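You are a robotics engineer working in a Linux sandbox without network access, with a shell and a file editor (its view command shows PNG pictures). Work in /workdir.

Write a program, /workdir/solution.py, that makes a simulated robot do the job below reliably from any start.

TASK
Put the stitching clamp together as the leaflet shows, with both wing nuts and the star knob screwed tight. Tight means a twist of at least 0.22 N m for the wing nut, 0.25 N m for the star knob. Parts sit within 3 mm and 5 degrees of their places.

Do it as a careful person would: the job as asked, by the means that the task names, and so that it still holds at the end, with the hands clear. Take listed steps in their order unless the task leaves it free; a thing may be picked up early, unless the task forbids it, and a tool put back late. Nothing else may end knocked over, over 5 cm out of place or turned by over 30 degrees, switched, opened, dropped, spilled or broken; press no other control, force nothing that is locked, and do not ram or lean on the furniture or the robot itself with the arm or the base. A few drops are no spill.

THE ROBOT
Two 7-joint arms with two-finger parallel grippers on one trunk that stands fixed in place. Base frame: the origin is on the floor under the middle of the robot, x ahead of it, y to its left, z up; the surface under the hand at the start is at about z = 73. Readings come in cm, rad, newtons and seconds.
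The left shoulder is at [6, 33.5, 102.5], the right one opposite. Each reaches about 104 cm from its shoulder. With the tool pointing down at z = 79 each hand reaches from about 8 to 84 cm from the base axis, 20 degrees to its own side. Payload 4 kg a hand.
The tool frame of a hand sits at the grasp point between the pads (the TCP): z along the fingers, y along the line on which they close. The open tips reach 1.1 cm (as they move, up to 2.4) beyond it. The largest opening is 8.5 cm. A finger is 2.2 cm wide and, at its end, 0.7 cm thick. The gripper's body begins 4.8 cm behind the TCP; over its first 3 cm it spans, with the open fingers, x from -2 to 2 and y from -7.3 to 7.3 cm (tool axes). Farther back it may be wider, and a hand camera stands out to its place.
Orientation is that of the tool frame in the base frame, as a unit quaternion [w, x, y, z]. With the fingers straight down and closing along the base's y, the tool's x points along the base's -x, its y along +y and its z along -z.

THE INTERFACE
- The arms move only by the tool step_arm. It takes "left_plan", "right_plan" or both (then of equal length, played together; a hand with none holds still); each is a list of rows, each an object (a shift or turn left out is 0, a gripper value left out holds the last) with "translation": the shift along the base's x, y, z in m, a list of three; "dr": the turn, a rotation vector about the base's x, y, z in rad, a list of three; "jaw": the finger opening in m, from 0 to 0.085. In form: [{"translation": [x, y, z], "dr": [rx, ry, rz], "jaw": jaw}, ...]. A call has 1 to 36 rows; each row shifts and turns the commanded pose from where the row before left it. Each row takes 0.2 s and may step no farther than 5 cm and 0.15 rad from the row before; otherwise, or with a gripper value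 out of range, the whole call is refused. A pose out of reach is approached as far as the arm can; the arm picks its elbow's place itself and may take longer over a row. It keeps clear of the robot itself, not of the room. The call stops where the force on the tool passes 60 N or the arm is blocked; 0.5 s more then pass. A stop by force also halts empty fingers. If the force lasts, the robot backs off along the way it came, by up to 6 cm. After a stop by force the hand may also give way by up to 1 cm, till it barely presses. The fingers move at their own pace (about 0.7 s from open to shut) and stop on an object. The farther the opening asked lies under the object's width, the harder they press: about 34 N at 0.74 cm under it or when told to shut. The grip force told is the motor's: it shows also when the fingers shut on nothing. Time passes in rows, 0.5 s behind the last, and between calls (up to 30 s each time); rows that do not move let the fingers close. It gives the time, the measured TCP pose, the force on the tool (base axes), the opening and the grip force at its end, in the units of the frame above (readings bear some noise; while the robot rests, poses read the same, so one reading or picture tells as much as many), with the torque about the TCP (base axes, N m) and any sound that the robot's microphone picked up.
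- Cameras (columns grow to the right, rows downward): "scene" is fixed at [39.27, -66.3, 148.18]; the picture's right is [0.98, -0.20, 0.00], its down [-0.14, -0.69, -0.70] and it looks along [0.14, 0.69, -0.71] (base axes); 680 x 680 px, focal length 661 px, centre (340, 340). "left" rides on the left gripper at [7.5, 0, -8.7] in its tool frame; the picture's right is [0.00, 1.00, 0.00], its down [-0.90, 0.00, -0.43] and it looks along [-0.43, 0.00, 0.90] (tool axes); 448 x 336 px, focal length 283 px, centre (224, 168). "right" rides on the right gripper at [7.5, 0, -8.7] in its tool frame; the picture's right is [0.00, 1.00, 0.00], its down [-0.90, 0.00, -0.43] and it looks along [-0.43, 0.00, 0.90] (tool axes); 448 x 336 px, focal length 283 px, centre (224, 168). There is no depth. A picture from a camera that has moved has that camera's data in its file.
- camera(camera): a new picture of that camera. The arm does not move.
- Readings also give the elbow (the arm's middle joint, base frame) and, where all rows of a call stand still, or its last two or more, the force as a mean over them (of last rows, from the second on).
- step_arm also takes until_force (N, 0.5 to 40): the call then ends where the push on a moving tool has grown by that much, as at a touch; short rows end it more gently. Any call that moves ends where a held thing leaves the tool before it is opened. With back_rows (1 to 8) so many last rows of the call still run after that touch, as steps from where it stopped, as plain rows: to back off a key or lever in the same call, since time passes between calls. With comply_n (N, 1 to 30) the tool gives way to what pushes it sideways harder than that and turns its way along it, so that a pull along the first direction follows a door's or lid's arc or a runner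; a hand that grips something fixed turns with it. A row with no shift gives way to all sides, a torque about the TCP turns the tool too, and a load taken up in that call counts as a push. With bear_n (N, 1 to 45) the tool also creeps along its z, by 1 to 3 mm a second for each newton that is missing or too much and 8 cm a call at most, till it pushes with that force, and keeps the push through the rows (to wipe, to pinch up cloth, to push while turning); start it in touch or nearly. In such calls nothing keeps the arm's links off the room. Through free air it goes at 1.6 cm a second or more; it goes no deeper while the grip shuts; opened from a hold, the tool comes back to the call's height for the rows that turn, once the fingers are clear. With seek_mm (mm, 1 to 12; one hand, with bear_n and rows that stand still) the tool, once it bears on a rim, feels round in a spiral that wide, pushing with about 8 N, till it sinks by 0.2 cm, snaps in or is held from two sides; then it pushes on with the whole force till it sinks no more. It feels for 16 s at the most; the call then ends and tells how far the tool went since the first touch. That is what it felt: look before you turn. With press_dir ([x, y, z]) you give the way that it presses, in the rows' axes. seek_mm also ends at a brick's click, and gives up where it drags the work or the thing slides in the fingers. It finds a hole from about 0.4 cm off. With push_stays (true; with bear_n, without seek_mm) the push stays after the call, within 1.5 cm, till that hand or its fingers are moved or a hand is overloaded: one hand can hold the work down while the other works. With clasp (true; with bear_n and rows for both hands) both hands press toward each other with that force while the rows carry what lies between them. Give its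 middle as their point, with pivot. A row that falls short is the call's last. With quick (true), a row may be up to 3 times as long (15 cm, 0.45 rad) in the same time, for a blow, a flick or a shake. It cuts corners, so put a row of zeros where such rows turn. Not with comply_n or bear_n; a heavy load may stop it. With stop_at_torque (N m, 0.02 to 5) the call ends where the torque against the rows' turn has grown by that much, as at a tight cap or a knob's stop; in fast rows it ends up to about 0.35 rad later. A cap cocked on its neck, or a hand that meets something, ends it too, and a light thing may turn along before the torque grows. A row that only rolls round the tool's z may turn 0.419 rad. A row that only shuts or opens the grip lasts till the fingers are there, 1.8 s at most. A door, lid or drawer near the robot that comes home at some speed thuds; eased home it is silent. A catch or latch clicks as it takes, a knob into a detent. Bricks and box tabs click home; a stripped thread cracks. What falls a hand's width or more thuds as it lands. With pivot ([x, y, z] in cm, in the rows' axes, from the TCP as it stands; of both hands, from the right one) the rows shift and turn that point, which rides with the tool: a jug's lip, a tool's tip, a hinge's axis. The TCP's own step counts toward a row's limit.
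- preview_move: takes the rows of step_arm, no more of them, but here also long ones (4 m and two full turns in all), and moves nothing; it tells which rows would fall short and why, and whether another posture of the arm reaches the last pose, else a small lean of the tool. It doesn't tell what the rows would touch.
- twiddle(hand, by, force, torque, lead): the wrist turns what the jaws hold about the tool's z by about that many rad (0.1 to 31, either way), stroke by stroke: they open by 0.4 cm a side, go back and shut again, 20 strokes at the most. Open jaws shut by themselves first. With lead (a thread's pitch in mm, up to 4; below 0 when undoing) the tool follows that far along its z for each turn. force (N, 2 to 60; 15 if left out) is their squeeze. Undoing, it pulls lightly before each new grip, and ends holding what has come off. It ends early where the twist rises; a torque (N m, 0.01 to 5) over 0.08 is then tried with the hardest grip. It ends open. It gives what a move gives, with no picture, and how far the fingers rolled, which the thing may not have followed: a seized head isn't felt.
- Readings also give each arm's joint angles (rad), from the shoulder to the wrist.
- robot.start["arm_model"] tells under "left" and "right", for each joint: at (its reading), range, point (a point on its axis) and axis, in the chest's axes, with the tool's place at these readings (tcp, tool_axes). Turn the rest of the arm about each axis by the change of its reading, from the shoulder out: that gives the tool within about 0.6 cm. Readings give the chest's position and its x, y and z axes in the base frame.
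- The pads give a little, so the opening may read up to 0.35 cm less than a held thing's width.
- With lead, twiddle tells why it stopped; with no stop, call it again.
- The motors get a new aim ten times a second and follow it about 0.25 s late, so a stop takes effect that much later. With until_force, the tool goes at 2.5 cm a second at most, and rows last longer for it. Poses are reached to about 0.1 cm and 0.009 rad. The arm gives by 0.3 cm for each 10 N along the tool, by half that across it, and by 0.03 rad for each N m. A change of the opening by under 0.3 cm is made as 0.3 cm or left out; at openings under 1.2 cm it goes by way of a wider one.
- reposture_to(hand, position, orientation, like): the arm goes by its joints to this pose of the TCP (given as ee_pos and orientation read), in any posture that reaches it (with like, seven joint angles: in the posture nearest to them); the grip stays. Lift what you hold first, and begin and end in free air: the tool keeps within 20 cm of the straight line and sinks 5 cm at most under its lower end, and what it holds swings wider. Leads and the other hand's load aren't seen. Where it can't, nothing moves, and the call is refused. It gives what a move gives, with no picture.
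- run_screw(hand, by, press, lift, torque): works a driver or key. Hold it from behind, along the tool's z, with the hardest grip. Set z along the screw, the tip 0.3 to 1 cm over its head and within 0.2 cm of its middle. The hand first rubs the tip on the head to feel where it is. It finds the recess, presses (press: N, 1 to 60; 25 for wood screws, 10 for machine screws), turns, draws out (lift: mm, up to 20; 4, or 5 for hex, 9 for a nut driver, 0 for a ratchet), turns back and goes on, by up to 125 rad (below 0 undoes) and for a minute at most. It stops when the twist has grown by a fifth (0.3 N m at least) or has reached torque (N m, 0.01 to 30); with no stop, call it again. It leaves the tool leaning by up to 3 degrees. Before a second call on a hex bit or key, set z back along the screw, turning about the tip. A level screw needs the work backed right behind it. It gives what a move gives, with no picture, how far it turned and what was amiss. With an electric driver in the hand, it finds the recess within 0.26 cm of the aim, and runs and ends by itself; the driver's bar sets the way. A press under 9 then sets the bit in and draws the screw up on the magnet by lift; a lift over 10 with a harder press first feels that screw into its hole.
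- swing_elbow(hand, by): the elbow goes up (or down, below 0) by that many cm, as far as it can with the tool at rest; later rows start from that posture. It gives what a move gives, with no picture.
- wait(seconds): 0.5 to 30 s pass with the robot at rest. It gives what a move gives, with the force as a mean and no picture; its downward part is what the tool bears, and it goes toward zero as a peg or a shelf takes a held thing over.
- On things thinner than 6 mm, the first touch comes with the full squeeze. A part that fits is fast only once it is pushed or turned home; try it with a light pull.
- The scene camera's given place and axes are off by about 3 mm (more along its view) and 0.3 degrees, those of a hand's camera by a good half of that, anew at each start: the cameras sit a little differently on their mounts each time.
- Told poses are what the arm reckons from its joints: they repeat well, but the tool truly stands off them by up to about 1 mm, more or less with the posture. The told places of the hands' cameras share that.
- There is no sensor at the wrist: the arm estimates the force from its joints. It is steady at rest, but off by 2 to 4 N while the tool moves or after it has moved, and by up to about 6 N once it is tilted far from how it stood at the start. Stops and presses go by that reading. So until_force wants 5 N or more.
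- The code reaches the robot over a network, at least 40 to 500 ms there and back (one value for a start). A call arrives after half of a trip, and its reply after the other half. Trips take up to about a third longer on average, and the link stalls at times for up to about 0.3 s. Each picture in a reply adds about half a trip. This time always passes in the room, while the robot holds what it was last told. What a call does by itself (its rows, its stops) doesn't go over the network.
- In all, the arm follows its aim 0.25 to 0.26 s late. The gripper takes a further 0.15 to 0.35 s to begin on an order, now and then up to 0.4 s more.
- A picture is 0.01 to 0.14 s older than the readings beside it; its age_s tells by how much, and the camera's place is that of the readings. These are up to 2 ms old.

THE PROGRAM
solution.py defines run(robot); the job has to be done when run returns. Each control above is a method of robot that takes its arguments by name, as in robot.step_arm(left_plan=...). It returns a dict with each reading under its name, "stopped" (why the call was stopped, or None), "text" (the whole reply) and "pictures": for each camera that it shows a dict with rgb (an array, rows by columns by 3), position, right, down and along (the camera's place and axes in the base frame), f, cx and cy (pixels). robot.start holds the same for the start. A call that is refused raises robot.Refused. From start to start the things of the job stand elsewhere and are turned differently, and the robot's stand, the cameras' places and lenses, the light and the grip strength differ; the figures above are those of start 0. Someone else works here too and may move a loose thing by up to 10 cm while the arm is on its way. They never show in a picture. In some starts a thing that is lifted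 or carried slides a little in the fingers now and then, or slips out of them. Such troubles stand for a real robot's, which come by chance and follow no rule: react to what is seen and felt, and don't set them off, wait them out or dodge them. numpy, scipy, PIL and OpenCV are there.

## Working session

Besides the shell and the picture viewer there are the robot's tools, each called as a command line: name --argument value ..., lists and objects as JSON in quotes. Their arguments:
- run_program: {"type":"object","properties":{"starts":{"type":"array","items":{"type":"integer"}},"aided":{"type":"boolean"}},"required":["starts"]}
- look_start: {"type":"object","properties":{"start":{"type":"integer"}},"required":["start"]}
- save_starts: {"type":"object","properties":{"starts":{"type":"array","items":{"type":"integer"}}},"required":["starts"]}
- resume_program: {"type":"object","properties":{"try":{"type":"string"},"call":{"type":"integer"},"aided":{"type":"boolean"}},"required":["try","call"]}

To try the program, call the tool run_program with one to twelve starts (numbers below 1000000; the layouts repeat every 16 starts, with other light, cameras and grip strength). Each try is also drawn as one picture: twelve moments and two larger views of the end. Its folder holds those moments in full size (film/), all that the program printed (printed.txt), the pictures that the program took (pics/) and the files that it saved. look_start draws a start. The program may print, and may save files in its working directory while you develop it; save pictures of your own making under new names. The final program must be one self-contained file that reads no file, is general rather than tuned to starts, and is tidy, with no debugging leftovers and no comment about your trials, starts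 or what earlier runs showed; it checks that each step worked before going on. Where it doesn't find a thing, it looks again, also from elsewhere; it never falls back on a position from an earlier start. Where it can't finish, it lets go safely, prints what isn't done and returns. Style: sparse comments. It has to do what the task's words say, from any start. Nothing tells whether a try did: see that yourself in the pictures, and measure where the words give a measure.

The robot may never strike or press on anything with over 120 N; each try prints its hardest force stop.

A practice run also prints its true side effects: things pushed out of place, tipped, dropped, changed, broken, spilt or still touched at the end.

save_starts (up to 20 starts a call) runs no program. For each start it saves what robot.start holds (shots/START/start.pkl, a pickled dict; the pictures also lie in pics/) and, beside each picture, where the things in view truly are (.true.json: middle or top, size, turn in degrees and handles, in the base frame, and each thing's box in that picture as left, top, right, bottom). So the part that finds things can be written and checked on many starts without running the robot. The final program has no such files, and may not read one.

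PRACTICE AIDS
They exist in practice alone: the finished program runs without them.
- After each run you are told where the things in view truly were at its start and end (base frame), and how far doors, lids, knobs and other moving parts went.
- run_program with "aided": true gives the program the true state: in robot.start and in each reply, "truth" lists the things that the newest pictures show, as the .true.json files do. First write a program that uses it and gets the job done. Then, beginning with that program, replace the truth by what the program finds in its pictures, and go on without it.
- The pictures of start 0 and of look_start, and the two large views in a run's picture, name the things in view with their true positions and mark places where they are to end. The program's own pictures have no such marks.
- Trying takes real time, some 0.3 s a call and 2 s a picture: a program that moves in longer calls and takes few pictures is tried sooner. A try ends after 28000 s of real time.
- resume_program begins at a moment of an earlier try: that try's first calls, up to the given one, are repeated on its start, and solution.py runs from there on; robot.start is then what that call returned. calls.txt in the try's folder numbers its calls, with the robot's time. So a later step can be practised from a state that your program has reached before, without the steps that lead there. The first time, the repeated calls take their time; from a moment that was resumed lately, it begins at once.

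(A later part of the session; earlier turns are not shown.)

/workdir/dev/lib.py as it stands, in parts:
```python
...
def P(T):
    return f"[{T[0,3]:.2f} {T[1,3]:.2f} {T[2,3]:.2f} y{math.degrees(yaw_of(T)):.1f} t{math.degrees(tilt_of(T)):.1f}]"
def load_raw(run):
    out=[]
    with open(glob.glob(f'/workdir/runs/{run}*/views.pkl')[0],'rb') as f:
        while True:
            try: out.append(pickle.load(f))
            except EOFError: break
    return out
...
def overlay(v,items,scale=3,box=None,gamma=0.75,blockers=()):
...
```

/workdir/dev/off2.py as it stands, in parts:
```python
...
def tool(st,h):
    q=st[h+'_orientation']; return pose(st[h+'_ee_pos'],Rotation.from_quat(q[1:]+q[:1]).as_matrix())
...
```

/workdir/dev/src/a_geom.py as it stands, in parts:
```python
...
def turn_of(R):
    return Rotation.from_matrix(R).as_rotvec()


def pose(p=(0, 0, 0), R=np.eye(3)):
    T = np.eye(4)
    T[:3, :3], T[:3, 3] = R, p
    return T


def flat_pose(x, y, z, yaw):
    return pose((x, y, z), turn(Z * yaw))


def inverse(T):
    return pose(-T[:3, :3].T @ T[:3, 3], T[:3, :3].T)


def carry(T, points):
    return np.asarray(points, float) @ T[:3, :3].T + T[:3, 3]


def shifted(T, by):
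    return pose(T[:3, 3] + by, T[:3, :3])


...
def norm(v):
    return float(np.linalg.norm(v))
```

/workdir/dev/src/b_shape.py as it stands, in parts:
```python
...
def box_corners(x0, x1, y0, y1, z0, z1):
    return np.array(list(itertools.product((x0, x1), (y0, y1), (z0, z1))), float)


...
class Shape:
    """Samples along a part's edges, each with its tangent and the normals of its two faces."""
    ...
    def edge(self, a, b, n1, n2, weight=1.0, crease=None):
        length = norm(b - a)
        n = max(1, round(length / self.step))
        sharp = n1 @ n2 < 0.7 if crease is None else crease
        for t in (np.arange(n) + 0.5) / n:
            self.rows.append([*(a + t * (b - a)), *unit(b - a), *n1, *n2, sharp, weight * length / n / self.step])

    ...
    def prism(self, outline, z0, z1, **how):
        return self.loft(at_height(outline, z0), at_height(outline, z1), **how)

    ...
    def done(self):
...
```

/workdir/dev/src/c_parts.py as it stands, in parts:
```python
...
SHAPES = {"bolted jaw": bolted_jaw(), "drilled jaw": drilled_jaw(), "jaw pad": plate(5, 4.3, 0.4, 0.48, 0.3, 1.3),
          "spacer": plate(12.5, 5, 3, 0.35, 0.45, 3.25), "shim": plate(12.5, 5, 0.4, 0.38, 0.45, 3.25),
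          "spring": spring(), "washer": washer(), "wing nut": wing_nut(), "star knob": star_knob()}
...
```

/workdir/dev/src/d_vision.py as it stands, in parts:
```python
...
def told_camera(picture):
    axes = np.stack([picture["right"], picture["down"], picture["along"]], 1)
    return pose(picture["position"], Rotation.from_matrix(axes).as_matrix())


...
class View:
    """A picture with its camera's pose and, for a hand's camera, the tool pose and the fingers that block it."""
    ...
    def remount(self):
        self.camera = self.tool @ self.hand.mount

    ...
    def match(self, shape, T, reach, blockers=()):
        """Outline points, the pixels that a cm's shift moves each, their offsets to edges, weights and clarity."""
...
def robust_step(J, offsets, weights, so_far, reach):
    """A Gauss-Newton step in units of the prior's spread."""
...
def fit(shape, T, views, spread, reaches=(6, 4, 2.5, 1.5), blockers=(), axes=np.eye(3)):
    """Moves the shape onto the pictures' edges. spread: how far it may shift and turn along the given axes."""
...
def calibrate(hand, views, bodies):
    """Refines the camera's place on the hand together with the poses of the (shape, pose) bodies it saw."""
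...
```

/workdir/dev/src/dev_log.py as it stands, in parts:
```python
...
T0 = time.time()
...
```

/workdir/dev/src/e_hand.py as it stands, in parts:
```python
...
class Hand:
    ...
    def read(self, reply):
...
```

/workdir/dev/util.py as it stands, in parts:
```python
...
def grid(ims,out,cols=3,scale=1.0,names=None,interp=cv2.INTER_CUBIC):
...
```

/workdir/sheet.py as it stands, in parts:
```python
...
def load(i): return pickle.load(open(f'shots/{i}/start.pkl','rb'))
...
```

```bash
cd /workdir/dev && cat > t3.py <<'EOF'
from lib import *
S=[pickle.load(open(f'/workdir/shots/{s}/start.pkl','rb')) for s in range(16)]
for n in('left','right'):
    ims=[]
    for s,st in enumerate(S):
        p=st['pictures'][n]; g=p['rgb'].astype('f4').mean(2)
        g=np.minimum(cv2.GaussianBlur(g,(0,0),1),70)
        ims.append(g)
    ref=ims[0]
    for s,g in enumerate(ims):
        o=[]
        for x0,x1 in((0,130),(318,448)):
            m=np.zeros(g.shape,'u1'); m[195:330,x0+5:x1-5]=1
            W=np.eye(2,3,dtype='f4')
            try:
                cc,W=cv2.findTransformECC(ref,g,W,cv2.MOTION_TRANSLATION,(3,50,1e-4),m,5); o+=[W[:,2].round(2),round(cc,2)]
            except Exception as e: o+=['x']
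        st=S[s]
        w,x,y,z=st[n+'_orientation']; T=pose(st[n+'_ee_pos'],Rotation.from_quat([x,y,z,w]).as_matrix())
        M=inverse(T)@told_camera(st['pictures'][n])
        print(n,s,st[n+'_width'],st['pictures'][n]['f'],*o,(M[:3,3]-[7.5,0,-8.7]).round(2))
grid([S[s]['pictures']['left']['rgb'][170:] for s in range(16)],'../v/a.png',4)
print({k:v for k,v in S[0]['pictures']['left'].items() if k!='rgb'})
EOF
python3 t3.py; cat /workdir/start0/pics/000_left.json
```

```text
left 0 8.53 282.9 [ 0. -0.] 1.0 [0. 0.] 1.0 [0.11 0.1  0.06]
left 1 8.52 282.9 [ 5.   -6.96] 0.95 [-7.84 -4.75] 0.95 [0.11 0.01 0.07]
left 2 8.51 282.9 [-1.22  0.63] 0.96 [1.97 1.07] 0.95 [-0.14 -0.03  0.07]
left 3 8.51 282.9 [ 2.67 -5.82] 0.97 [-2.78 -4.84] 0.97 [0.1  0.18 0.09]
left 4 8.53 282.9 [-0.62 -6.9 ] 0.98 [-5.58 -7.06] 0.99 [-0.18  0.04  0.1 ]
left 5 8.52 282.9 [-7.08 -2.89] 0.98 [-6.45 -1.04] 0.99 [ 0.14 -0.09  0.07]
left 6 8.51 282.9 [ 2.74 -0.57] 0.96 [-8.08  0.01] 0.98 [ 0.13 -0.    0.03]
left 7 8.53 282.9 [2.49 3.03] 0.96 [-3.09  3.49] 0.95 [ 0.1  -0.15  0.08]
left 8 8.5 282.9 [ 2.23 -2.55] 0.97 [ 1.46 -1.69] 0.96 [ 0.11 -0.04  0.03]
left 9 8.53 282.9 [ 2.68 -5.11] 0.97 [-4.22  0.72] 0.92 [-0.15 -0.02  0.07]
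left 10 8.53 282.9 [0.69 2.71] 0.98 [5.24 2.02] 0.98 [0.03 0.16 0.09]
left 11 8.51 282.9 [ 2.5  -6.18] 0.95 [-5.98 -4.89] 0.96 [-0.08  0.15  0.09]
left 12 8.51 282.9 [ 3.46 -3.07] 0.98 [-2.77 -1.89] 0.99 [-0.11 -0.05  0.05]
left 13 8.51 282.9 [-2.85 -5.09] 0.98 [-7.71 -4.9 ] 0.98 [ 0.13 -0.04  0.07]
left 14 8.53 282.9 [  1.61 -11.1 ] 0.96 [ -3.67 -10.71] 0.99 [0.17 0.02 0.08]
left 15 8.53 282.9 [ 3.47 -2.23] 0.97 [ 3.72 -2.9 ] 0.99 [-0.14 -0.12  0.11]
right 0 8.53 282.9 [ 0. -0.] 1.0 [-0. -0.] 1.0 [ 0.12  0.   -0.1 ]
right 1 8.52 282.9 [ 4.99 -9.49] 0.96 [-11.64  -9.7 ] 0.94 [ 0.07 -0.05 -0.1 ]
right 2 8.51 282.9 [ 2.25 -4.37] 0.98 [-3.77 -3.27] 0.95 [-0.08  0.1  -0.04]
right 3 8.51 282.9 [ 0.54 -1.69] 0.96 [-9.01 -1.2 ] 0.94 [ 0.15  0.03 -0.1 ]
right 4 8.53 282.9 [ 3.8  -3.22] 0.98 [-0.74 -2.91] 0.97 [-0.08  0.13 -0.07]
right 5 8.52 282.9 [-4.48 -6.36] 0.98 [-3.37 -4.68] 0.98 [ 0.02 -0.12 -0.05]
right 6 8.51 282.9 [ 1.49 -1.87] 0.98 [-1.21 -0.94] 0.97 [ 0.07 -0.08 -0.09]
right 7 8.53 282.9 [ 0.75 -0.7 ] 0.99 [-2.33  0.27] 0.96 [-0.04 -0.11 -0.09]
right 8 8.5 282.9 [-10.52   4.68] 0.94 [-0.65  8.76] 0.94 [ 0.03 -0.11 -0.04]
right 9 8.53 282.9 [ 0.67 -8.65] 0.96 [-3.46 -6.98] 0.98 [-0.08  0.07 -0.07]
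right 10 8.53 282.9 [ 5.53 -1.72] 0.97 [ 1.37 -1.7 ] 0.99 [ 0.14  0.08 -0.08]
right 11 8.51 282.9 [ 6.13 -0.94] 0.98 [-3.94 -1.2 ] 0.97 [ 0.05  0.14 -0.1 ]
right 12 8.51 282.9 [ 8.49 -3.58] 0.99 [ 2.48 -2.48] 0.97 [-0.12  0.06 -0.07]
right 13 8.51 282.9 [-0.14  3.52] 0.99 [2.72 3.98] 0.97 [ 0.08 -0.11 -0.07]
right 14 8.53 282.9 [-0.35 -2.22] 0.97 [-2.57 -1.49] 0.97 [ 0.09 -0.09 -0.08]
right 15 8.53 282.9 [-1.5  -2.66] 0.99 [-3.22 -0.79] 0.98 [-0.17  0.04 -0.1 ]
{'position': array([ 33.28,  21.19, 118.31]), 'right': array([0.001, 1.   , 0.001]), 'down': array([ 0.902, -0.002,  0.431]), 'along': array([ 0.431,  0.001, -0.902]), 'f': 282.9, 'cx': 224.0, 'cy': 168.0, 'age_s': 0.044}
{"position": [33.28, 21.19, 118.31], "right": [0.0013, 1.0, 0.0013], "down": [0.9025, -0.0017, 0.4307], "along": [0.4307, 0.0005, -0.9025], "f": 282.9, "cx": 224.0, "cy": 168.0, "age_s": 0.044}
```

View /workdir/v/a.png

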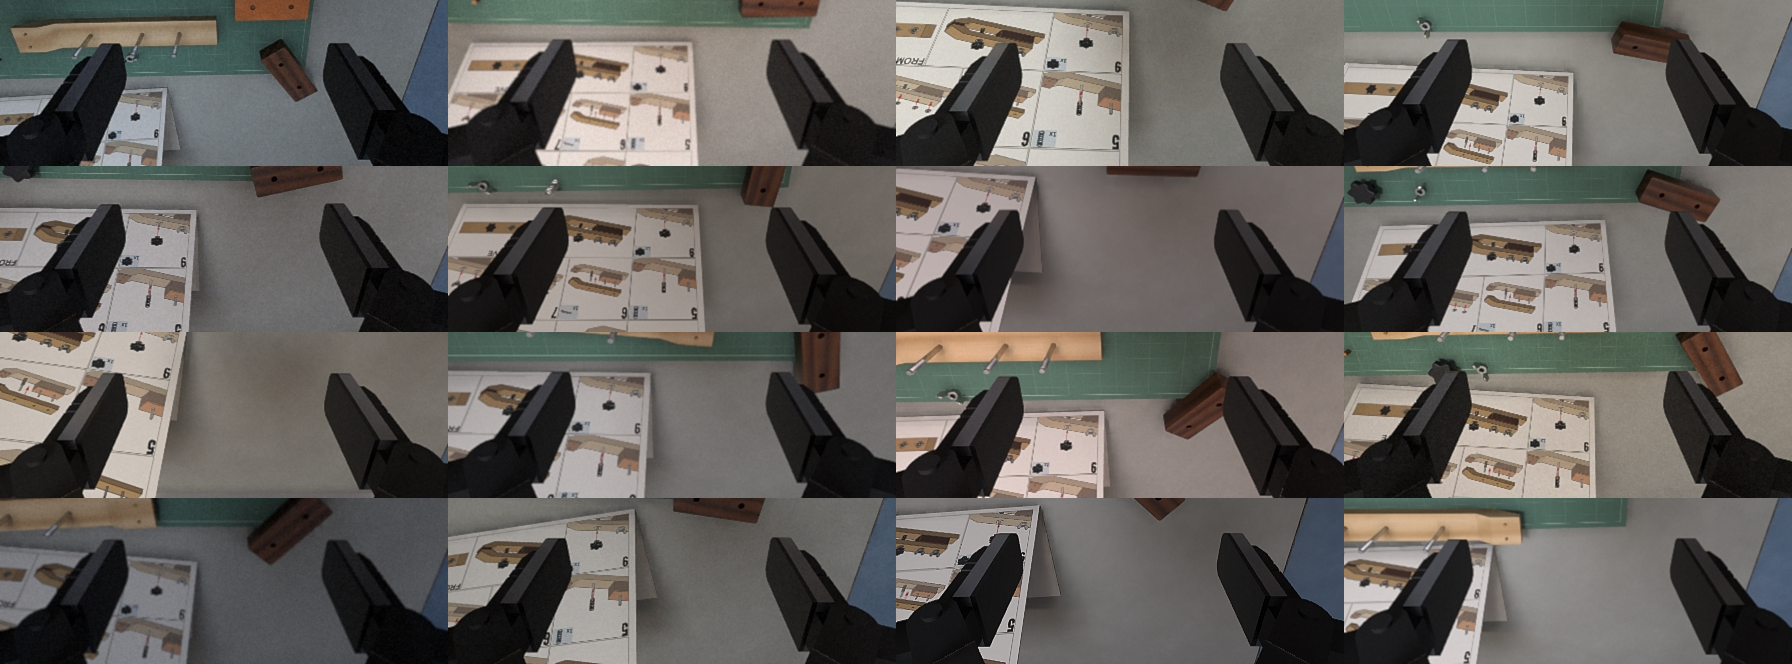

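```bash
cd /workdir/dev && cat > t4.py <<'EOF'
from lib import *
import json
for run in ('002','003'):
    d=pickle.load(open(glob.glob(f'/workdir/runs/{run}*/x_shots.pkl')[0],'rb'))
    print(type(d),len(d)); e=d[0] if isinstance(d,list) else list(d.values())[0]
    print(type(e), e.keys() if isinstance(e,dict) else [type(x) for x in e])
for f in glob.glob('/workdir/shots/2/pics/*scene*.true.json'):
    for t in json.load(open(f))['things']: print({k:v for k,v in t.items() if k not in('box',)})
EOF
python3 t4.py; cat base0.py e2.py | head -80
```

```text
<class 'list'> 26
<class 'tuple'> [<class 'str'>, <class 'dict'>, <class 'list'>]
<class 'list'> 49
<class 'dict'> dict_keys(['name', 'cam', 'pic', 'truth', 'state'])
{'name': 'bolted clamp jaw', 'centre': [46.5, 0.4, 78.6], 'size': [34.5, 5.0, 8.2], 'yaw': -90.0, 'tilt': 0, 'foot_top_z': [74.5, 82.6]}
{'name': 'spacer block', 'centre': [55.1, 31.3, 76.0], 'size': [12.5, 5.0, 3.0], 'yaw': 157.0, 'tilt': 0, 'foot_top_z': [74.5, 77.5]}
{'name': 'leather shim', 'centre': [42.0, 27.1, 75.5], 'size': [12.5, 5.0, 0.4], 'yaw': -90.0, 'tilt': 0, 'foot_top_z': [75.3, 75.7]}
{'name': 'jaw pad', 'centre': [33.0, 27.1, 75.5], 'size': [5.0, 4.3, 0.4], 'yaw': -90.0, 'tilt': 0, 'foot_top_z': [75.3, 75.7]}
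{'name': 'clamp spring', 'centre': [47.7, -22.8, 76.2], 'size': [1.4, 1.3, 3.4], 'yaw': -34.0, 'tilt': 0, 'foot_top_z': [74.5, 77.9]}
{'name': 'drilled clamp jaw', 'centre': [35.5, 0.6, 77.0], 'size': [31.0, 5.0, 3.4], 'yaw': -90.0, 'tilt': 0, 'foot_top_z': [75.2, 78.7]}
{'name': 'clamp washer', 'centre': [33.0, -21.4, 75.4], 'size': [2.4, 2.3, 0.2], 'yaw': -90.0, 'tilt': 0, 'foot_top_z': [75.3, 75.5]}
{'name': 'clamp washer', 'centre': [33.0, -26.9, 75.4], 'size': [2.4, 2.3, 0.2], 'yaw': -90.0, 'tilt': 0, 'foot_top_z': [75.3, 75.5]}
{'name': 'clamp washer', 'centre': [33.0, -32.4, 75.4], 'size': [2.4, 2.3, 0.2], 'yaw': -90.0, 'tilt': 0, 'foot_top_z': [75.3, 75.5]}
{'name': 'wing nut', 'centre': [40.9, -28.2, 75.5], 'size': [3.8, 1.5, 2.0], 'yaw': -97.0, 'tilt': 0, 'foot_top_z': [74.5, 76.5]}
{'name': 'wing nut', 'centre': [29.9, -36.8, 74.0], 'size': [3.8, 1.5, 2.0], 'yaw': 169.0, 'tilt': 0, 'foot_top_z': [73.0, 75.0]}
{'name': 'star knob', 'centre': [55.6, -24.8, 75.7], 'size': [4.5, 4.0, 2.4], 'yaw': 30.0, 'tilt': 0, 'foot_top_z': [74.5, 76.9]}
{'name': 'stitching clamp work board', 'centre': [42.5, -0.4, 74.9], 'size': [70.0, 30.0, 3.9], 'yaw': -90.0, 'tilt': 0, 'foot_top_z': [73.0, 76.9]}
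{'name': 'stitching clamp leaflet', 'centre': [72.5, -2.9, 86.3], 'size': [42.0, 19.3, 26.5], 'yaw': -93.0, 'tilt': 0, 'foot_top_z': [73.0, 99.5]}
import numpy as np, pickle, time
from scipy.spatial.transform import Rotation as Rot
from PIL import Image
np.set_printoptions(precision=3,suppress=True,linewidth=200)
def quat2R(q): return Rot.from_quat([q[1],q[2],q[3],q[0]]).as_matrix()
DOWN=np.diag([-1.,1.,-1.])
def Rz(a): return Rot.from_rotvec([0,0,a]).as_matrix()
def Ry(a): return Rot.from_rotvec([0,a,0]).as_matrix()
def Rx(a): return Rot.from_rotvec([a,0,0]).as_matrix()
LOG=open('log.txt','w')
def log(*a): print(*a,file=LOG,flush=True)
class B:
    def __init__(s,robot):
        s.r=robot; s.last=robot.start; s.shots=[]
        s.cmd={h:s.pose(h) for h in('left','right')}
    def pose(s,h): return np.array(s.last[h+'_ee_pos']),quat2R(s.last[h+'_orientation'])
    def move(s,h,p,R=None,jaw=None,hold=0,step=0.04,**kw):
        p0,R0=s.cmd[h]
        if R is None: R=R0
        p=np.array(p,float)
        d=(p-p0)/100; rv=Rot.from_matrix(R@R0.T).as_rotvec()
        n=int(max(1,np.ceil(np.linalg.norm(d)/step),np.ceil(np.linalg.norm(rv)/0.14)))
        rows=[{'translation':list(d/n),'dr':list(rv/n)} for _ in range(n)]+[{'translation':[0,0,0]} for _ in range(hold)]
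        if jaw is not None:
            for r in rows: r['jaw']=jaw
        s.last=s.r.step_arm(**{h+'_plan':rows},**kw)
        s.cmd[h]=(p,R)
        pm,Rm=s.pose(h)
        log(h,p,'err',pm-p,Rot.from_matrix(Rm@R.T).as_rotvec(),s.last['stopped'],'F',s.last[h+'_force'],'w',s.last[h+'_width'],s.last[h+'_finger_force'],'t',s.last['clock'],'q7',s.last[h+'_joint angles'][6])
        if s.last['stopped']: s.cmd[h]=(pm,Rm)
        return s.last
    def shot(s,h,name):
        r=s.r.camera(camera=h); pic=r['pictures'][h]
        s.shots.append(dict(name=name,cam=h,pic=pic,truth=r.get('truth'),state={k:v for k,v in s.last.items() if k not in('pictures','text','truth')}))
        return r
    def save(s): pickle.dump(s.shots,open('x_shots.pkl','wb'))
def run(robot):
    b=B(robot); t0=time.time()
    b.move('left',[35,45,105],DOWN)
    b.move('right',[40,-20,92],DOWN)
    for d in [(0.03,0,0)]*4+[(-0.03,0,0)]*4+[(0,0.03,0)]*3+[(0,-0.03,0)]*3+[(0,0,-0.03)]*3+[(0,0,0)]*2+[(0.5,0,0),(-0.5,0,0),(0,0.5,0),(0,-0.5,0)]:
        b.move('right',b.cmd['right'][0]+d)
    log('real',time.time()-t0)
    for w in (0.085,0.07,0.055,0.04,0.025,0.012,0.0):
        b.move('right',[37,-17,84],jaw=w,hold=4); b.shot('right',f'fing{w}')
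    log('real',time.time()-t0)
    b.move('right',[37,-17,90],jaw=0.085,hold=4)
    def orbit(name,c,dist,yaws,tilt=0):
        for yaw in yaws:
            R=Rz(yaw)@Ry(tilt)@DOWN
            cam=R@np.array([7.5,0,-8.7]); al=R@np.array([-0.43,0,0.9])
            p=np.array(c)-al*dist-cam
            b.move(h,p,R,hold=1); b.shot(h,f'{name}_{yaw}_{tilt}')
    h='right'
    orbit('washer',(33,-26.9,75.5),18,[0,-1.2,0,1.2,2.4,1.2])
    orbit('nut',(40.9,-28.2,75.5),14.5,[1.2,2.4,1.2,0,-1.2])
    b.move(h,b.cmd[h][0]+[0,0,5])
    orbit('spring',(47.7,-22.8,76.2),16,[-1.2,0,1.2])
    orbit('knob',(55.6,-24.8,75.7),15,[1.2,0,-1.2])
    b.move(h,[46,-18,90])
    orbit('tip',(46.5,-14,77),20,[-1.2,0,1.2,2.4])
    b.move(h,[46,-14,95])
    orbit('bolts',(46.5,4,79),24,[2.4,1.2,0,-1.2])
    orbit('dj',(35.5,3,78.7),22,[-1.2,0,1.2,2.4])
    b.move(h,[40,-20,100],Rz(1)@DOWN)
    b.move(h,[35,-45,105],DOWN)
    h='left'
    b.move(h,[35,30,95],DOWN)
    orbit('pad',(33,27.1,75.7),16,[0,1.2,0,-1.2,-2.4])
    orbit('shim',(42,27.1,75.7),18,[-2.4,-1.2,0,1.2])
    orbit('spacer',(55.1,31.3,77.5),18,[1.2,0,-1.2,-2.4])
    b.move(h,[45,25,95],Rz(-1)@DOWN)
    log('real',time.time()-t0)
    b.save()
```

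```bash
cd /workdir/dev && cat > t4.py <<'EOF'
from lib import *
d=pickle.load(open(glob.glob(f'/workdir/runs/003*/x_shots.pkl')[0],'rb'))
a=math.atan2(7.5,15.7)
for ang in (math.asin(0.4296),):
  MO=pose([7.5,0,-8.7],np.array([[0,1,0],[-math.cos(ang),0,-math.sin(ang)],[-math.sin(ang),0,math.cos(ang)]]).T)
  for h in('left','right'):
    rows=[];A=[];b=[];At=[];bt=[]
    for e in d:
        if e['cam']!=h: continue
        st=e['state']; w,x,y,z=st[h+'_orientation']; T=pose(st[h+'_ee_pos'],Rotation.from_quat([x,y,z,w]).as_matrix())
        C=told_camera(e['pic']); N=T@MO
        dp=C[:3,3]-N[:3,3]; dr=turn_of(C[:3,:3]@N[:3,:3].T)
        #print(e['name'],dp,dr*1000)
        A.append(np.hstack([np.eye(3),T[:3,:2]])); b.append(dr); bt.append(dp)
    A=np.vstack(A); 
    for nm,bb in(('rot mrad',np.hstack(b)*1000),('pos',np.hstack(bt))):
        x=np.linalg.lstsq(A,bb,rcond=None)[0]; print(h,nm,'world',x[:3],'tool xy',x[3:],'res',(bb-A@x).reshape(-1,3).std(0))
EOF
python3 t4.py
```

```text
left rot mrad world [-0.196  0.513 -0.73 ] tool xy [ 0.055 -0.332] res [0.67  0.861 0.775]
left pos world [ 0.148 -0.038 -0.065] tool xy [0.006 0.013] res [0.016 0.019 0.014]
right rot mrad world [-0.442  0.783 -0.63 ] tool xy [-0.114 -0.744] res [0.838 0.9   0.963]
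right pos world [0.1   0.083 0.073] tool xy [0.015 0.002] res [0.018 0.021 0.021]
```

```bash
cd /workdir/dev && cat > t5.py <<'EOF'
from lib import *
D=load_raw('005')
ang=math.asin(0.43)
MO=pose([7.5,0,-8.7],np.array([[0,1,0],[-math.cos(ang),0,-math.sin(ang)],[-math.sin(ang),0,math.cos(ang)]]).T)
W={'left':np.array([.142,-.035,-.068]),'right':np.array([.09,.075,.078])}
H={n:types.SimpleNamespace(name=n,told_mount=MO,mount=MO,opening=8) for n in W}
def mk(d):
    cam=shifted(d['tool']@d['told_mount'],-W[d['hand']]); h=H[d['hand']]; h.opening=d['opening']
    return View(dict(rgb=d['rgb'],f=d['f'],cx=224,cy=168,position=cam[:3,3],right=cam[:3,0],down=cam[:3,1],along=cam[:3,2]),h)
V=[mk(d) for d in D]
base=flat_pose(46.5,.4,74.5,-math.pi/2); dj=flat_pose(35.5,.6,76.87,-math.pi/2)
if __name__=='__main__':
  for n,ids in(('left',[0,1,2]),('right',[24,25,26])):
    h=H[n]; ps=calibrate(h,[V[i] for i in ids],[(SHAPES['bolted jaw'],base),(SHAPES['drilled jaw'],dj)])
    print(n,h.mount[:3,3]-MO[:3,3],turn_of(h.mount[:3,:3]@MO[:3,:3].T),[P(p) for p in ps])
    for v in V: v.remount()
    for i in ids:
        for k,p in zip(('bolted jaw','drilled jaw'),ps):
            T,s=fit(SHAPES[k],p,[V[i]],[.3,.3,.3,.001,.001,.02]); print('   ',i,k,P(T),round(s,2))
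  def both(kind,T0,ids,heldids):
    sh=SHAPES[kind]
    for i in ids:
        T,s=fit(sh,T0,[V[i]],[.5,.5,.5,.001,.001,.1]); print(kind,i,P(T),round(s,2))
    T,s=fit(sh,T0,[V[i] for i in ids],[.5,.5,.5,.001,.001,.1]); print(kind,'both',P(T),round(s,2))
    return T
  def held(kind,T,g,i):
    e=inverse(pose(g,V[i].tool[:3,:3]))@T; print('  expected',P(e))
    Th,s=fit(SHAPES[kind],V[i].tool@e,[V[i]],[.3,.3,.3,.02,.02,.03]); print('  held',P(inverse(V[i].tool)@Th),round(s,2))
  T=both('jaw pad',flat_pose(33,27.1,75.3,-math.pi/2),[3,4],5); held('jaw pad',T,[33.2,27.03,77.66],5)
  T=both('spacer',flat_pose(55.1,31.3,74.5,math.radians(157)),[10,11],5); held('spacer',T,[55.27,31.27,77.64],12)
  T=both('shim',flat_pose(42,27.1,75.3,-math.pi/2),[17,18],5); held('shim',T,[42.19,26.97,77.29],19)
  T=both('spring',flat_pose(47.7,-22.8,74.5,-math.pi/2),[27,28],5); held('spring',T,[47.74,-22.77,78.46],29)
  T=both('drilled jaw',dj,[34,35],5); held('drilled jaw',T,[35.63,1.68,79.24],36)
EOF
python3 t5.py
```

```text
left [-0.036 -0.063  0.026] [-0.001  0.     0.   ] ['[46.51 0.22 74.76 y-90.2 t0.1]', '[35.54 0.54 77.20 y-90.2 t0.4]']
    0 bolted jaw [46.54 0.27 74.70 y-90.2 t0.1] 0.86
    0 drilled jaw [35.54 0.54 77.23 y-90.2 t0.4] 0.94
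    1 bolted jaw [46.51 0.21 74.74 y-90.2 t0.1] 0.96
    1 drilled jaw [35.57 0.49 77.25 y-90.2 t0.4] 0.93
    2 bolted jaw [46.50 0.22 74.77 y-90.3 t0.1] 0.92
    2 drilled jaw [35.54 0.54 77.20 y-90.3 t0.3] 0.94
right [-0.043  0.036  0.002] [-0.001  0.    -0.   ] ['[46.54 0.42 74.47 y-90.2 t0.2]', '[35.56 0.64 76.92 y-90.1 t0.4]']
    24 bolted jaw [46.60 0.39 74.34 y-90.3 t0.2] 0.58
    24 drilled jaw [35.55 0.65 77.01 y-90.1 t0.4] 0.95
    25 bolted jaw [46.53 0.38 74.47 y-90.2 t0.2] 0.69
    25 drilled jaw [35.56 0.63 76.93 y-90.1 t0.4] 0.93
    26 bolted jaw [46.51 0.48 74.50 y-90.0 t0.2] 0.77
    26 drilled jaw [35.55 0.68 76.91 y-90.0 t0.4] 0.91
jaw pad 3 [33.10 27.06 75.43 y-90.1 t0.0] 0.94
jaw pad 4 [33.08 27.10 75.49 y-90.3 t0.0] 0.9
jaw pad both [33.08 27.07 75.51 y-90.2 t0.0] 0.87
  expected [-0.05 0.11 2.16 y-0.2 t179.8]
  held [-0.06 -0.00 2.18 y-0.1 t179.0] 0.88
spacer 10 [55.16 31.30 74.62 y156.9 t0.0] 0.81
spacer 11 [55.15 31.31 74.60 y157.1 t0.0] 0.82
spacer both [55.17 31.30 74.62 y157.0 t0.0] 0.82
  expected [-0.08 0.02 3.02 y179.7 t179.6]
  held [-0.18 0.02 3.05 y179.7 t179.5] 0.74
shim 17 [42.09 27.03 75.51 y-90.1 t0.0] 0.93
shim 18 [42.11 27.06 75.47 y-90.2 t0.0] 0.93
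shim both [42.10 27.06 75.47 y-90.2 t0.0] 0.93
  expected [-0.08 0.09 1.82 y-0.3 t179.6]
  held [-0.08 -0.00 1.81 y0.0 t179.4] 0.88
spring 27 [47.73 -22.86 74.45 y-90.1 t0.0] 0.79
spring 28 [47.79 -22.87 74.41 y-89.5 t0.0] 0.68
spring both [47.79 -22.73 74.64 y-89.0 t0.0] 0.77
  expected [0.04 0.05 3.82 y179.8 t180.0]
  held [0.00 0.09 3.91 y179.8 t179.4] 0.57
drilled jaw 34 [35.55 0.59 76.89 y-90.1 t0.1] 0.92
drilled jaw 35 [35.54 0.60 76.84 y-90.1 t0.0] 0.95
drilled jaw both [35.54 0.60 76.86 y-90.1 t0.0] 0.93
  expected [-1.08 -0.09 2.38 y-180.0 t179.9]
  held [-1.04 0.02 2.39 y-179.9 t179.7] 0.86
```

```bash
cd /workdir/dev && cat > t6.py <<'EOF'
from t5 import *
S=[pickle.load(open(f'/workdir/shots/{s}/start.pkl','rb')) for s in range(16)]
def pads(op,tip):
    s=Shape(0.15)
    for sd in(-1,1):
        y0,y1=sorted((sd*op/2,sd*(op/2+.72)))
        s.prism(np.array([(-1.1,y0),(1.1,y0),(1.1,y1),(-1.1,y1)]),tip-3.8,tip)
    return s.done()
ims=[]
for s,n in((2,'left'),(8,'left')):
    p=S[s]['pictures'][n]; h=H[n]; h.opening=8.5; v=View(p,h); v.fingers=[]
    im=overlay(v,[(pads(8.51,1.09),v.tool)],5,gamma=.45)
    ims+=[im[180*5:,:160*5],im[180*5:,-160*5:]]
grid(ims,'../v/a.png',2)
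EOF
python3 t6.py
```

```text
(no output)
```

View /workdir/v/a.png

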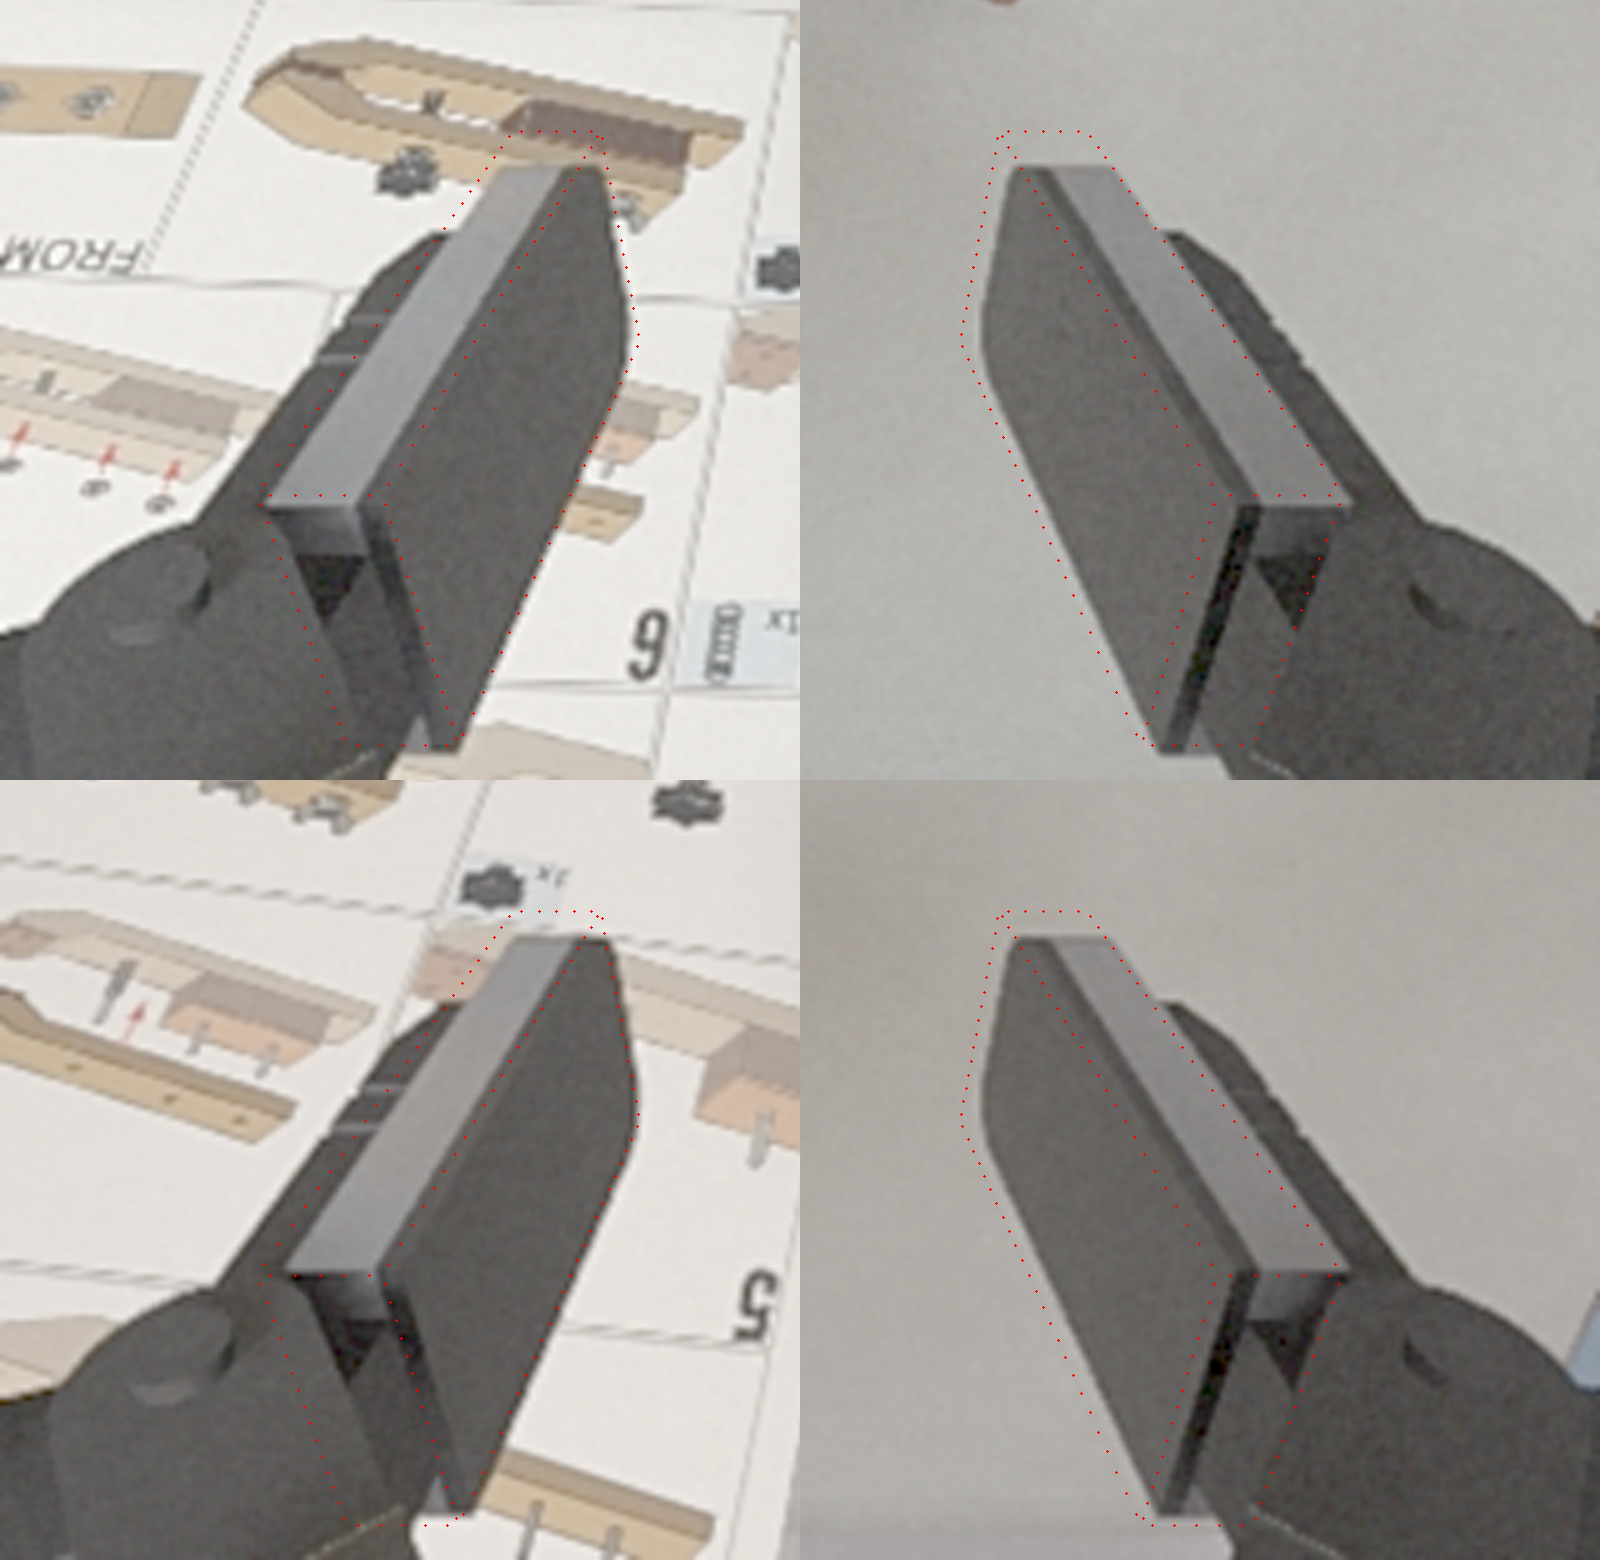

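```bash
cd /workdir/dev && cat > t7.py <<'EOF'
from lib import *
ang=math.asin(0.43)
MO=pose([7.5,0,-8.7],np.array([[0,1,0],[-math.cos(ang),0,-math.sin(ang)],[-math.sin(ang),0,math.cos(ang)]]).T)
S=[pickle.load(open(f'/workdir/shots/{s}/start.pkl','rb')) for s in range(16)]
def fingers(g):
    xp,xm,yi,yo,zt,zr=g
    s=Shape(0.15); 
    for sd in(-1,1):
        def E(a,b,n):
            a=np.array(a)*[1,sd,1]; b=np.array(b)*[1,sd,1]; n=np.array(n,float)*[1,sd,1]; s.edge(a,b,n,n,crease=True)
        E((xm,yi,zr+.3),(xm,yi,zt-.2),-Y); E((xm+.2,yi,zt),(xp-.2,yi,zt),-Y)
        E((xp,yi+.1,zt),(xp,yo-.1,zt),X); E((xp,yo,zt-.1),(xp,yo,zr+.1),X); E((xp,yi+.25,zr),(xp,yo-.05,zr),X)
    s.corners=[box_corners(-1,1,-5,5,-3,1)]
    return s.done()
VS=[]
for st in S:
    for n in('left','right'):
        p=dict(st['pictures'][n]); p.update(position=MO[:3,3],right=MO[:3,0],down=MO[:3,1],along=MO[:3,2]); VS.append(View(p))
g=np.array([1.1,-1.1,4.26,4.98,0.95,-2.75])
Ts=[np.eye(4)]*32
for it in range(6):
    sh=fingers(g); out=[fit(sh,np.eye(4) if it<3 else T,[v],[.15,.15,.15,.004,.004,.004],reaches=(9,6,4,2.5,1.5) if it<3 else (2.5,1.5)) for v,T in zip(VS,Ts)]
    Ts=[o[0] for o in out]
    # recentre
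    m=np.median([T[:3,3] for T in Ts],0); 
    rows=[]
    for v,T in zip(VS,Ts):
        pts,gain,off,w,c=v.match(sh,T,2.5)
        loc=carry(inverse(T),pts); idx=[np.argmin(np.linalg.norm(sh.points-q,axis=1)) for q in loc]
        J=np.zeros((len(pts),6))
        for k in range(6):
            g2=g.copy(); g2[k]+=1e-3; s2=fingers(g2) if v is VS[0] else CACHE[k]
            if v is VS[0]:
                if k==0: CACHE=[]
                CACHE.append(s2)
            J[:,k]=(((s2.points-sh.points)[idx]/1e-3)*gain).sum(1) if len(s2.points)==len(sh.points) else 0
        rows.append((J*.1,off,w*c))
    st=robust_step(*map(np.concatenate,zip(*rows)),np.zeros(6),2.5)*.1
    g=g+st+[m[0],m[0],0,0,m[2],m[2]]; Ts=[shifted(T,-m*[1,0,1]) for T in Ts]
    print(g,m,np.mean([o[1] for o in out]),np.min([o[1] for o in out]))
A=np.array([np.r_[T[:3,3],turn_of(T[:3,:3])] for T in Ts]); print(np.c_[A,[o[1] for o in out]]); print(A.mean(0),A.std(0))
ims=[]
for k in(4,16,2,24):
    im=overlay(VS[k],[(sh,Ts[k])],5,gamma=.45); ims+=[im[180*5:,:160*5],im[180*5:,-160*5:]]
grid(ims,'../v/a.png',4,.55)
EOF
python3 t7.py
```

```text
[ 1.054 -1.062  4.254  4.952  1.112 -2.564] [-0.066 -0.008  0.192] 0.6774882207241424 0.5411565841527598
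[ 1.066 -1.049  4.251  4.945  1.118 -2.553] [ 0.005 -0.008  0.016] 0.8905431975302764 0.8344323269084809
[ 1.073 -1.038  4.245  4.94   1.106 -2.559] [ 0.001 -0.008 -0.   ] 0.8915330575037723 0.8397032032846473
[ 1.074 -1.037  4.245  4.939  1.104 -2.561] [-0.    -0.008 -0.001] 0.8928022633002791 0.8403980827386476
[ 1.075 -1.035  4.243  4.938  1.101 -2.563] [-0.    -0.007 -0.001] 0.8935746064160609 0.8405347780619119
[ 1.076 -1.035  4.243  4.937  1.1   -2.566] [ 0.    -0.007 -0.001] 0.8939409478205733 0.8407196811819126
[[-0.025  0.04  -0.176  0.004 -0.003 -0.     0.875]
 [ 0.018  0.002 -0.172  0.001 -0.002 -0.002  0.906]
 [-0.12  -0.015  0.242  0.001 -0.001  0.002  0.841]
 [-0.069 -0.096  0.349 -0.002 -0.003 -0.003  0.915]
 [ 0.041  0.052 -0.254  0.    -0.003  0.001  0.91 ]
 [-0.    -0.023  0.054 -0.    -0.    -0.001  0.894]
 [ 0.     0.037  0.03  -0.    -0.005  0.001  0.913]
 [-0.159 -0.126  0.142 -0.002 -0.004 -0.     0.882]
 [ 0.069 -0.06   0.05   0.002 -0.002 -0.001  0.895]
 [-0.006  0.059  0.008  0.004 -0.003  0.001  0.913]
 [ 0.062 -0.204 -0.181 -0.    -0.005  0.     0.911]
 [ 0.219 -0.134 -0.152 -0.001 -0.002 -0.     0.904]
 [-0.268 -0.056  0.132 -0.001 -0.004 -0.002  0.886]
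 [ 0.013  0.008 -0.068 -0.002 -0.003 -0.002  0.889]
 [-0.25   0.027 -0.008  0.002 -0.     0.     0.894]
 [-0.061 -0.017 -0.069 -0.    -0.004  0.001  0.897]
 [ 0.039  0.102 -0.133  0.003 -0.001  0.003  0.89 ]
 [ 0.076 -0.218 -0.537 -0.001 -0.001 -0.003  0.892]
 [-0.138 -0.06   0.203  0.001  0.    -0.001  0.864]
 [ 0.149 -0.035  0.049 -0.002 -0.002  0.002  0.899]
 [ 0.023  0.146 -0.333  0.003 -0.004 -0.001  0.895]
 [-0.018  0.113 -0.017 -0.     0.001 -0.003  0.887]
 [-0.054 -0.027  0.145  0.001  0.003 -0.001  0.934]
 [-0.196  0.045  0.122  0.002 -0.003 -0.003  0.904]
 [-0.083  0.047  0.012 -0.001 -0.001  0.001  0.857]
 [-0.042  0.185  0.034 -0.003 -0.002 -0.002  0.907]
 [ 0.012 -0.139  0.01   0.003 -0.002 -0.001  0.882]
 [-0.021  0.047 -0.311 -0.001  0.    -0.004  0.896]
 [ 0.167  0.001  0.099  0.001 -0.003 -0.002  0.898]
 [ 0.014 -0.048 -0.054 -0.001 -0.001 -0.003  0.896]
 [ 0.071  0.157 -0.16   0.003 -0.004 -0.003  0.904]
 [ 0.056 -0.079 -0.089 -0.004  0.003 -0.     0.874]]
[-0.015 -0.008 -0.032  0.    -0.002 -0.001] [0.108 0.095 0.179 0.002 0.002 0.002]
```

View /workdir/v/a.png

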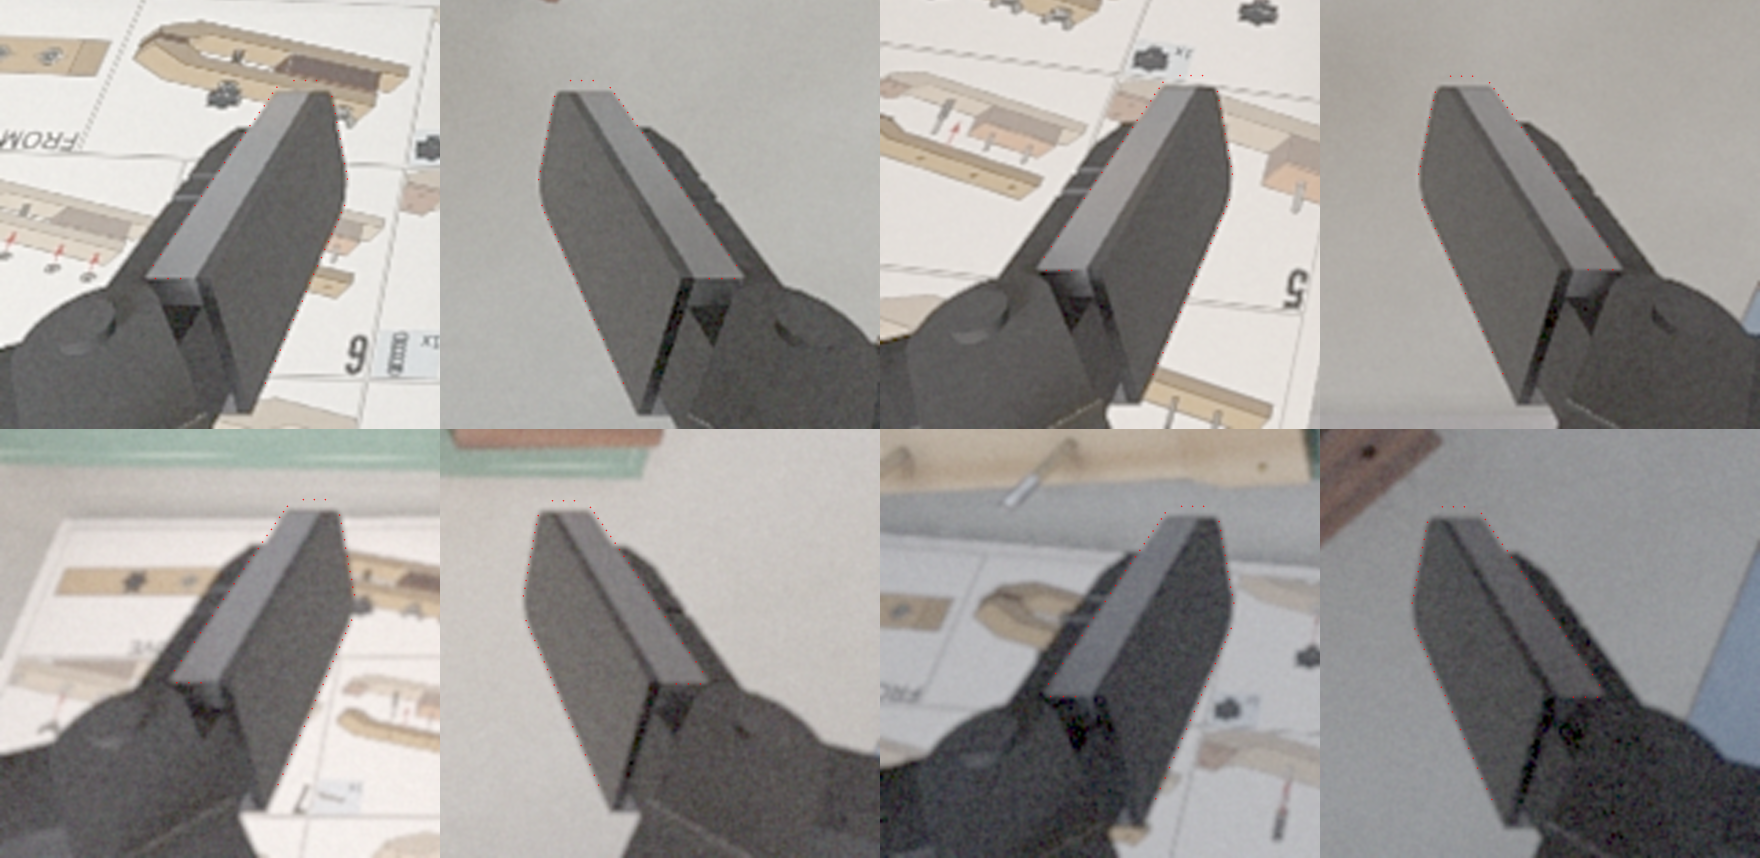

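```bash
cd /workdir/dev && python3 - <<'EOF'
import re
s=open('t7.py').read()
s=s.replace("xp,xm,yi,yo,zt,zr=g","xp,xm,yi,yo,zt,zr,zc=g")
s=s.replace("E((xm,yi,zr+.3),(xm,yi,zt-.2),-Y); E((xm+.2,yi,zt),(xp-.2,yi,zt),-Y)","E((xm,yi,zr+.3),(xm,yi,zt-.3),-Y); E((xm+.3,yi,zt),(xp-.3,yi,zt),-Y)")
s=s.replace("E((xp,yi+.1,zt),(xp,yo-.1,zt),X); E((xp,yo,zt-.1),(xp,yo,zr+.1),X)","E((xp,yi+.1,zc),(xp,yo-.1,zc),X); E((xp,yo,zc-.15),(xp,yo,zr+.1),X)")
s=s.replace("g=np.array([1.1,-1.1,4.26,4.98,0.95,-2.75])","g=np.array([1.075,-1.035,4.245,4.94,1.1,-2.565,0.8])")
s=s.replace("len(pts),6","len(pts),7").replace("for k in range(6)","for k in range(7)").replace("np.zeros(6)","np.zeros(7)").replace("m[2],m[2]]","m[2],m[2],m[2]]").replace("np.median","np.mean")
s=s.replace("print(np.c_[A,[o[1] for o in out]]);","print(np.c_[A,[o[1] for o in out]][4:6]);")
s+='''
D=load_raw('005')
for i in(0,1,2,24,25,26):
    v=View(dict(rgb=D[i]['rgb'],f=282.9,cx=224,cy=168,position=MO[:3,3],right=MO[:3,0],down=MO[:3,1],along=MO[:3,2]))
    T,sc=fit(sh,np.eye(4),[v],[.15,.15,.2,.003,.003,.003],reaches=(12,9,6,4,2.5,1.5)); M=inverse(T)@MO
    print(i,T[:3,3],turn_of(T[:3,:3])*1000,round(sc,2),'cam',M[:3,3]-MO[:3,3])
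'''
open('t7.py','w').write(s)
EOF
python3 t7.py
```

```text
[ 1.09  -1.068  4.253  4.918  1.095 -2.616  0.764] [-0.013 -0.008 -0.02 ] 0.937452916287812 0.9157544368242063
[ 1.108 -1.079  4.258  4.903  1.106 -2.637  0.739] [-0.001 -0.008 -0.001] 0.9465512724665925 0.9143024173835917
[ 1.123 -1.085  4.261  4.892  1.112 -2.652  0.718] [ 0.    -0.008 -0.001] 0.9471352587083501 0.9149865726341594
[ 1.131 -1.093  4.264  4.885  1.12  -2.66   0.707] [ 0.    -0.008 -0.001] 0.9476771890835701 0.9158497375525024
[ 1.137 -1.097  4.267  4.88   1.124 -2.666  0.699] [ 0.    -0.008 -0.   ] 0.9477286415949961 0.9163451645097672
[ 1.142 -1.101  4.268  4.877  1.128 -2.671  0.692] [ 0.    -0.008 -0.   ] 0.9478240967039181 0.916608637138253
[[ 0.052  0.051 -0.225  0.    -0.004  0.     0.956]
 [ 0.013 -0.022  0.083 -0.    -0.    -0.     0.95 ]]
[-0.    -0.008 -0.     0.001 -0.001 -0.001] [0.107 0.095 0.177 0.002 0.002 0.002]
0 [ 0.052  0.053 -0.215] [-0.173 -0.89   0.203] 0.93 cam [-0.06  -0.053  0.208]
1 [ 0.049  0.055 -0.211] [-0.155 -1.067  1.039] 0.91 cam [-0.058 -0.061  0.203]
2 [ 0.055  0.057 -0.219] [-0.818 -0.587 -0.387] 0.89 cam [-0.06  -0.047  0.214]
24 [ 0.012 -0.021  0.088] [ 0.429 -0.061  0.339] 0.95 cam [-0.013  0.015 -0.088]
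25 [ 0.005 -0.024  0.088] [ 0.394 -1.042 -1.013] 0.88 cam [-0.014  0.028 -0.096]
26 [ 0.013 -0.025  0.081] [ 0.525 -0.201  0.201] 0.9 cam [-0.015  0.019 -0.083]
```

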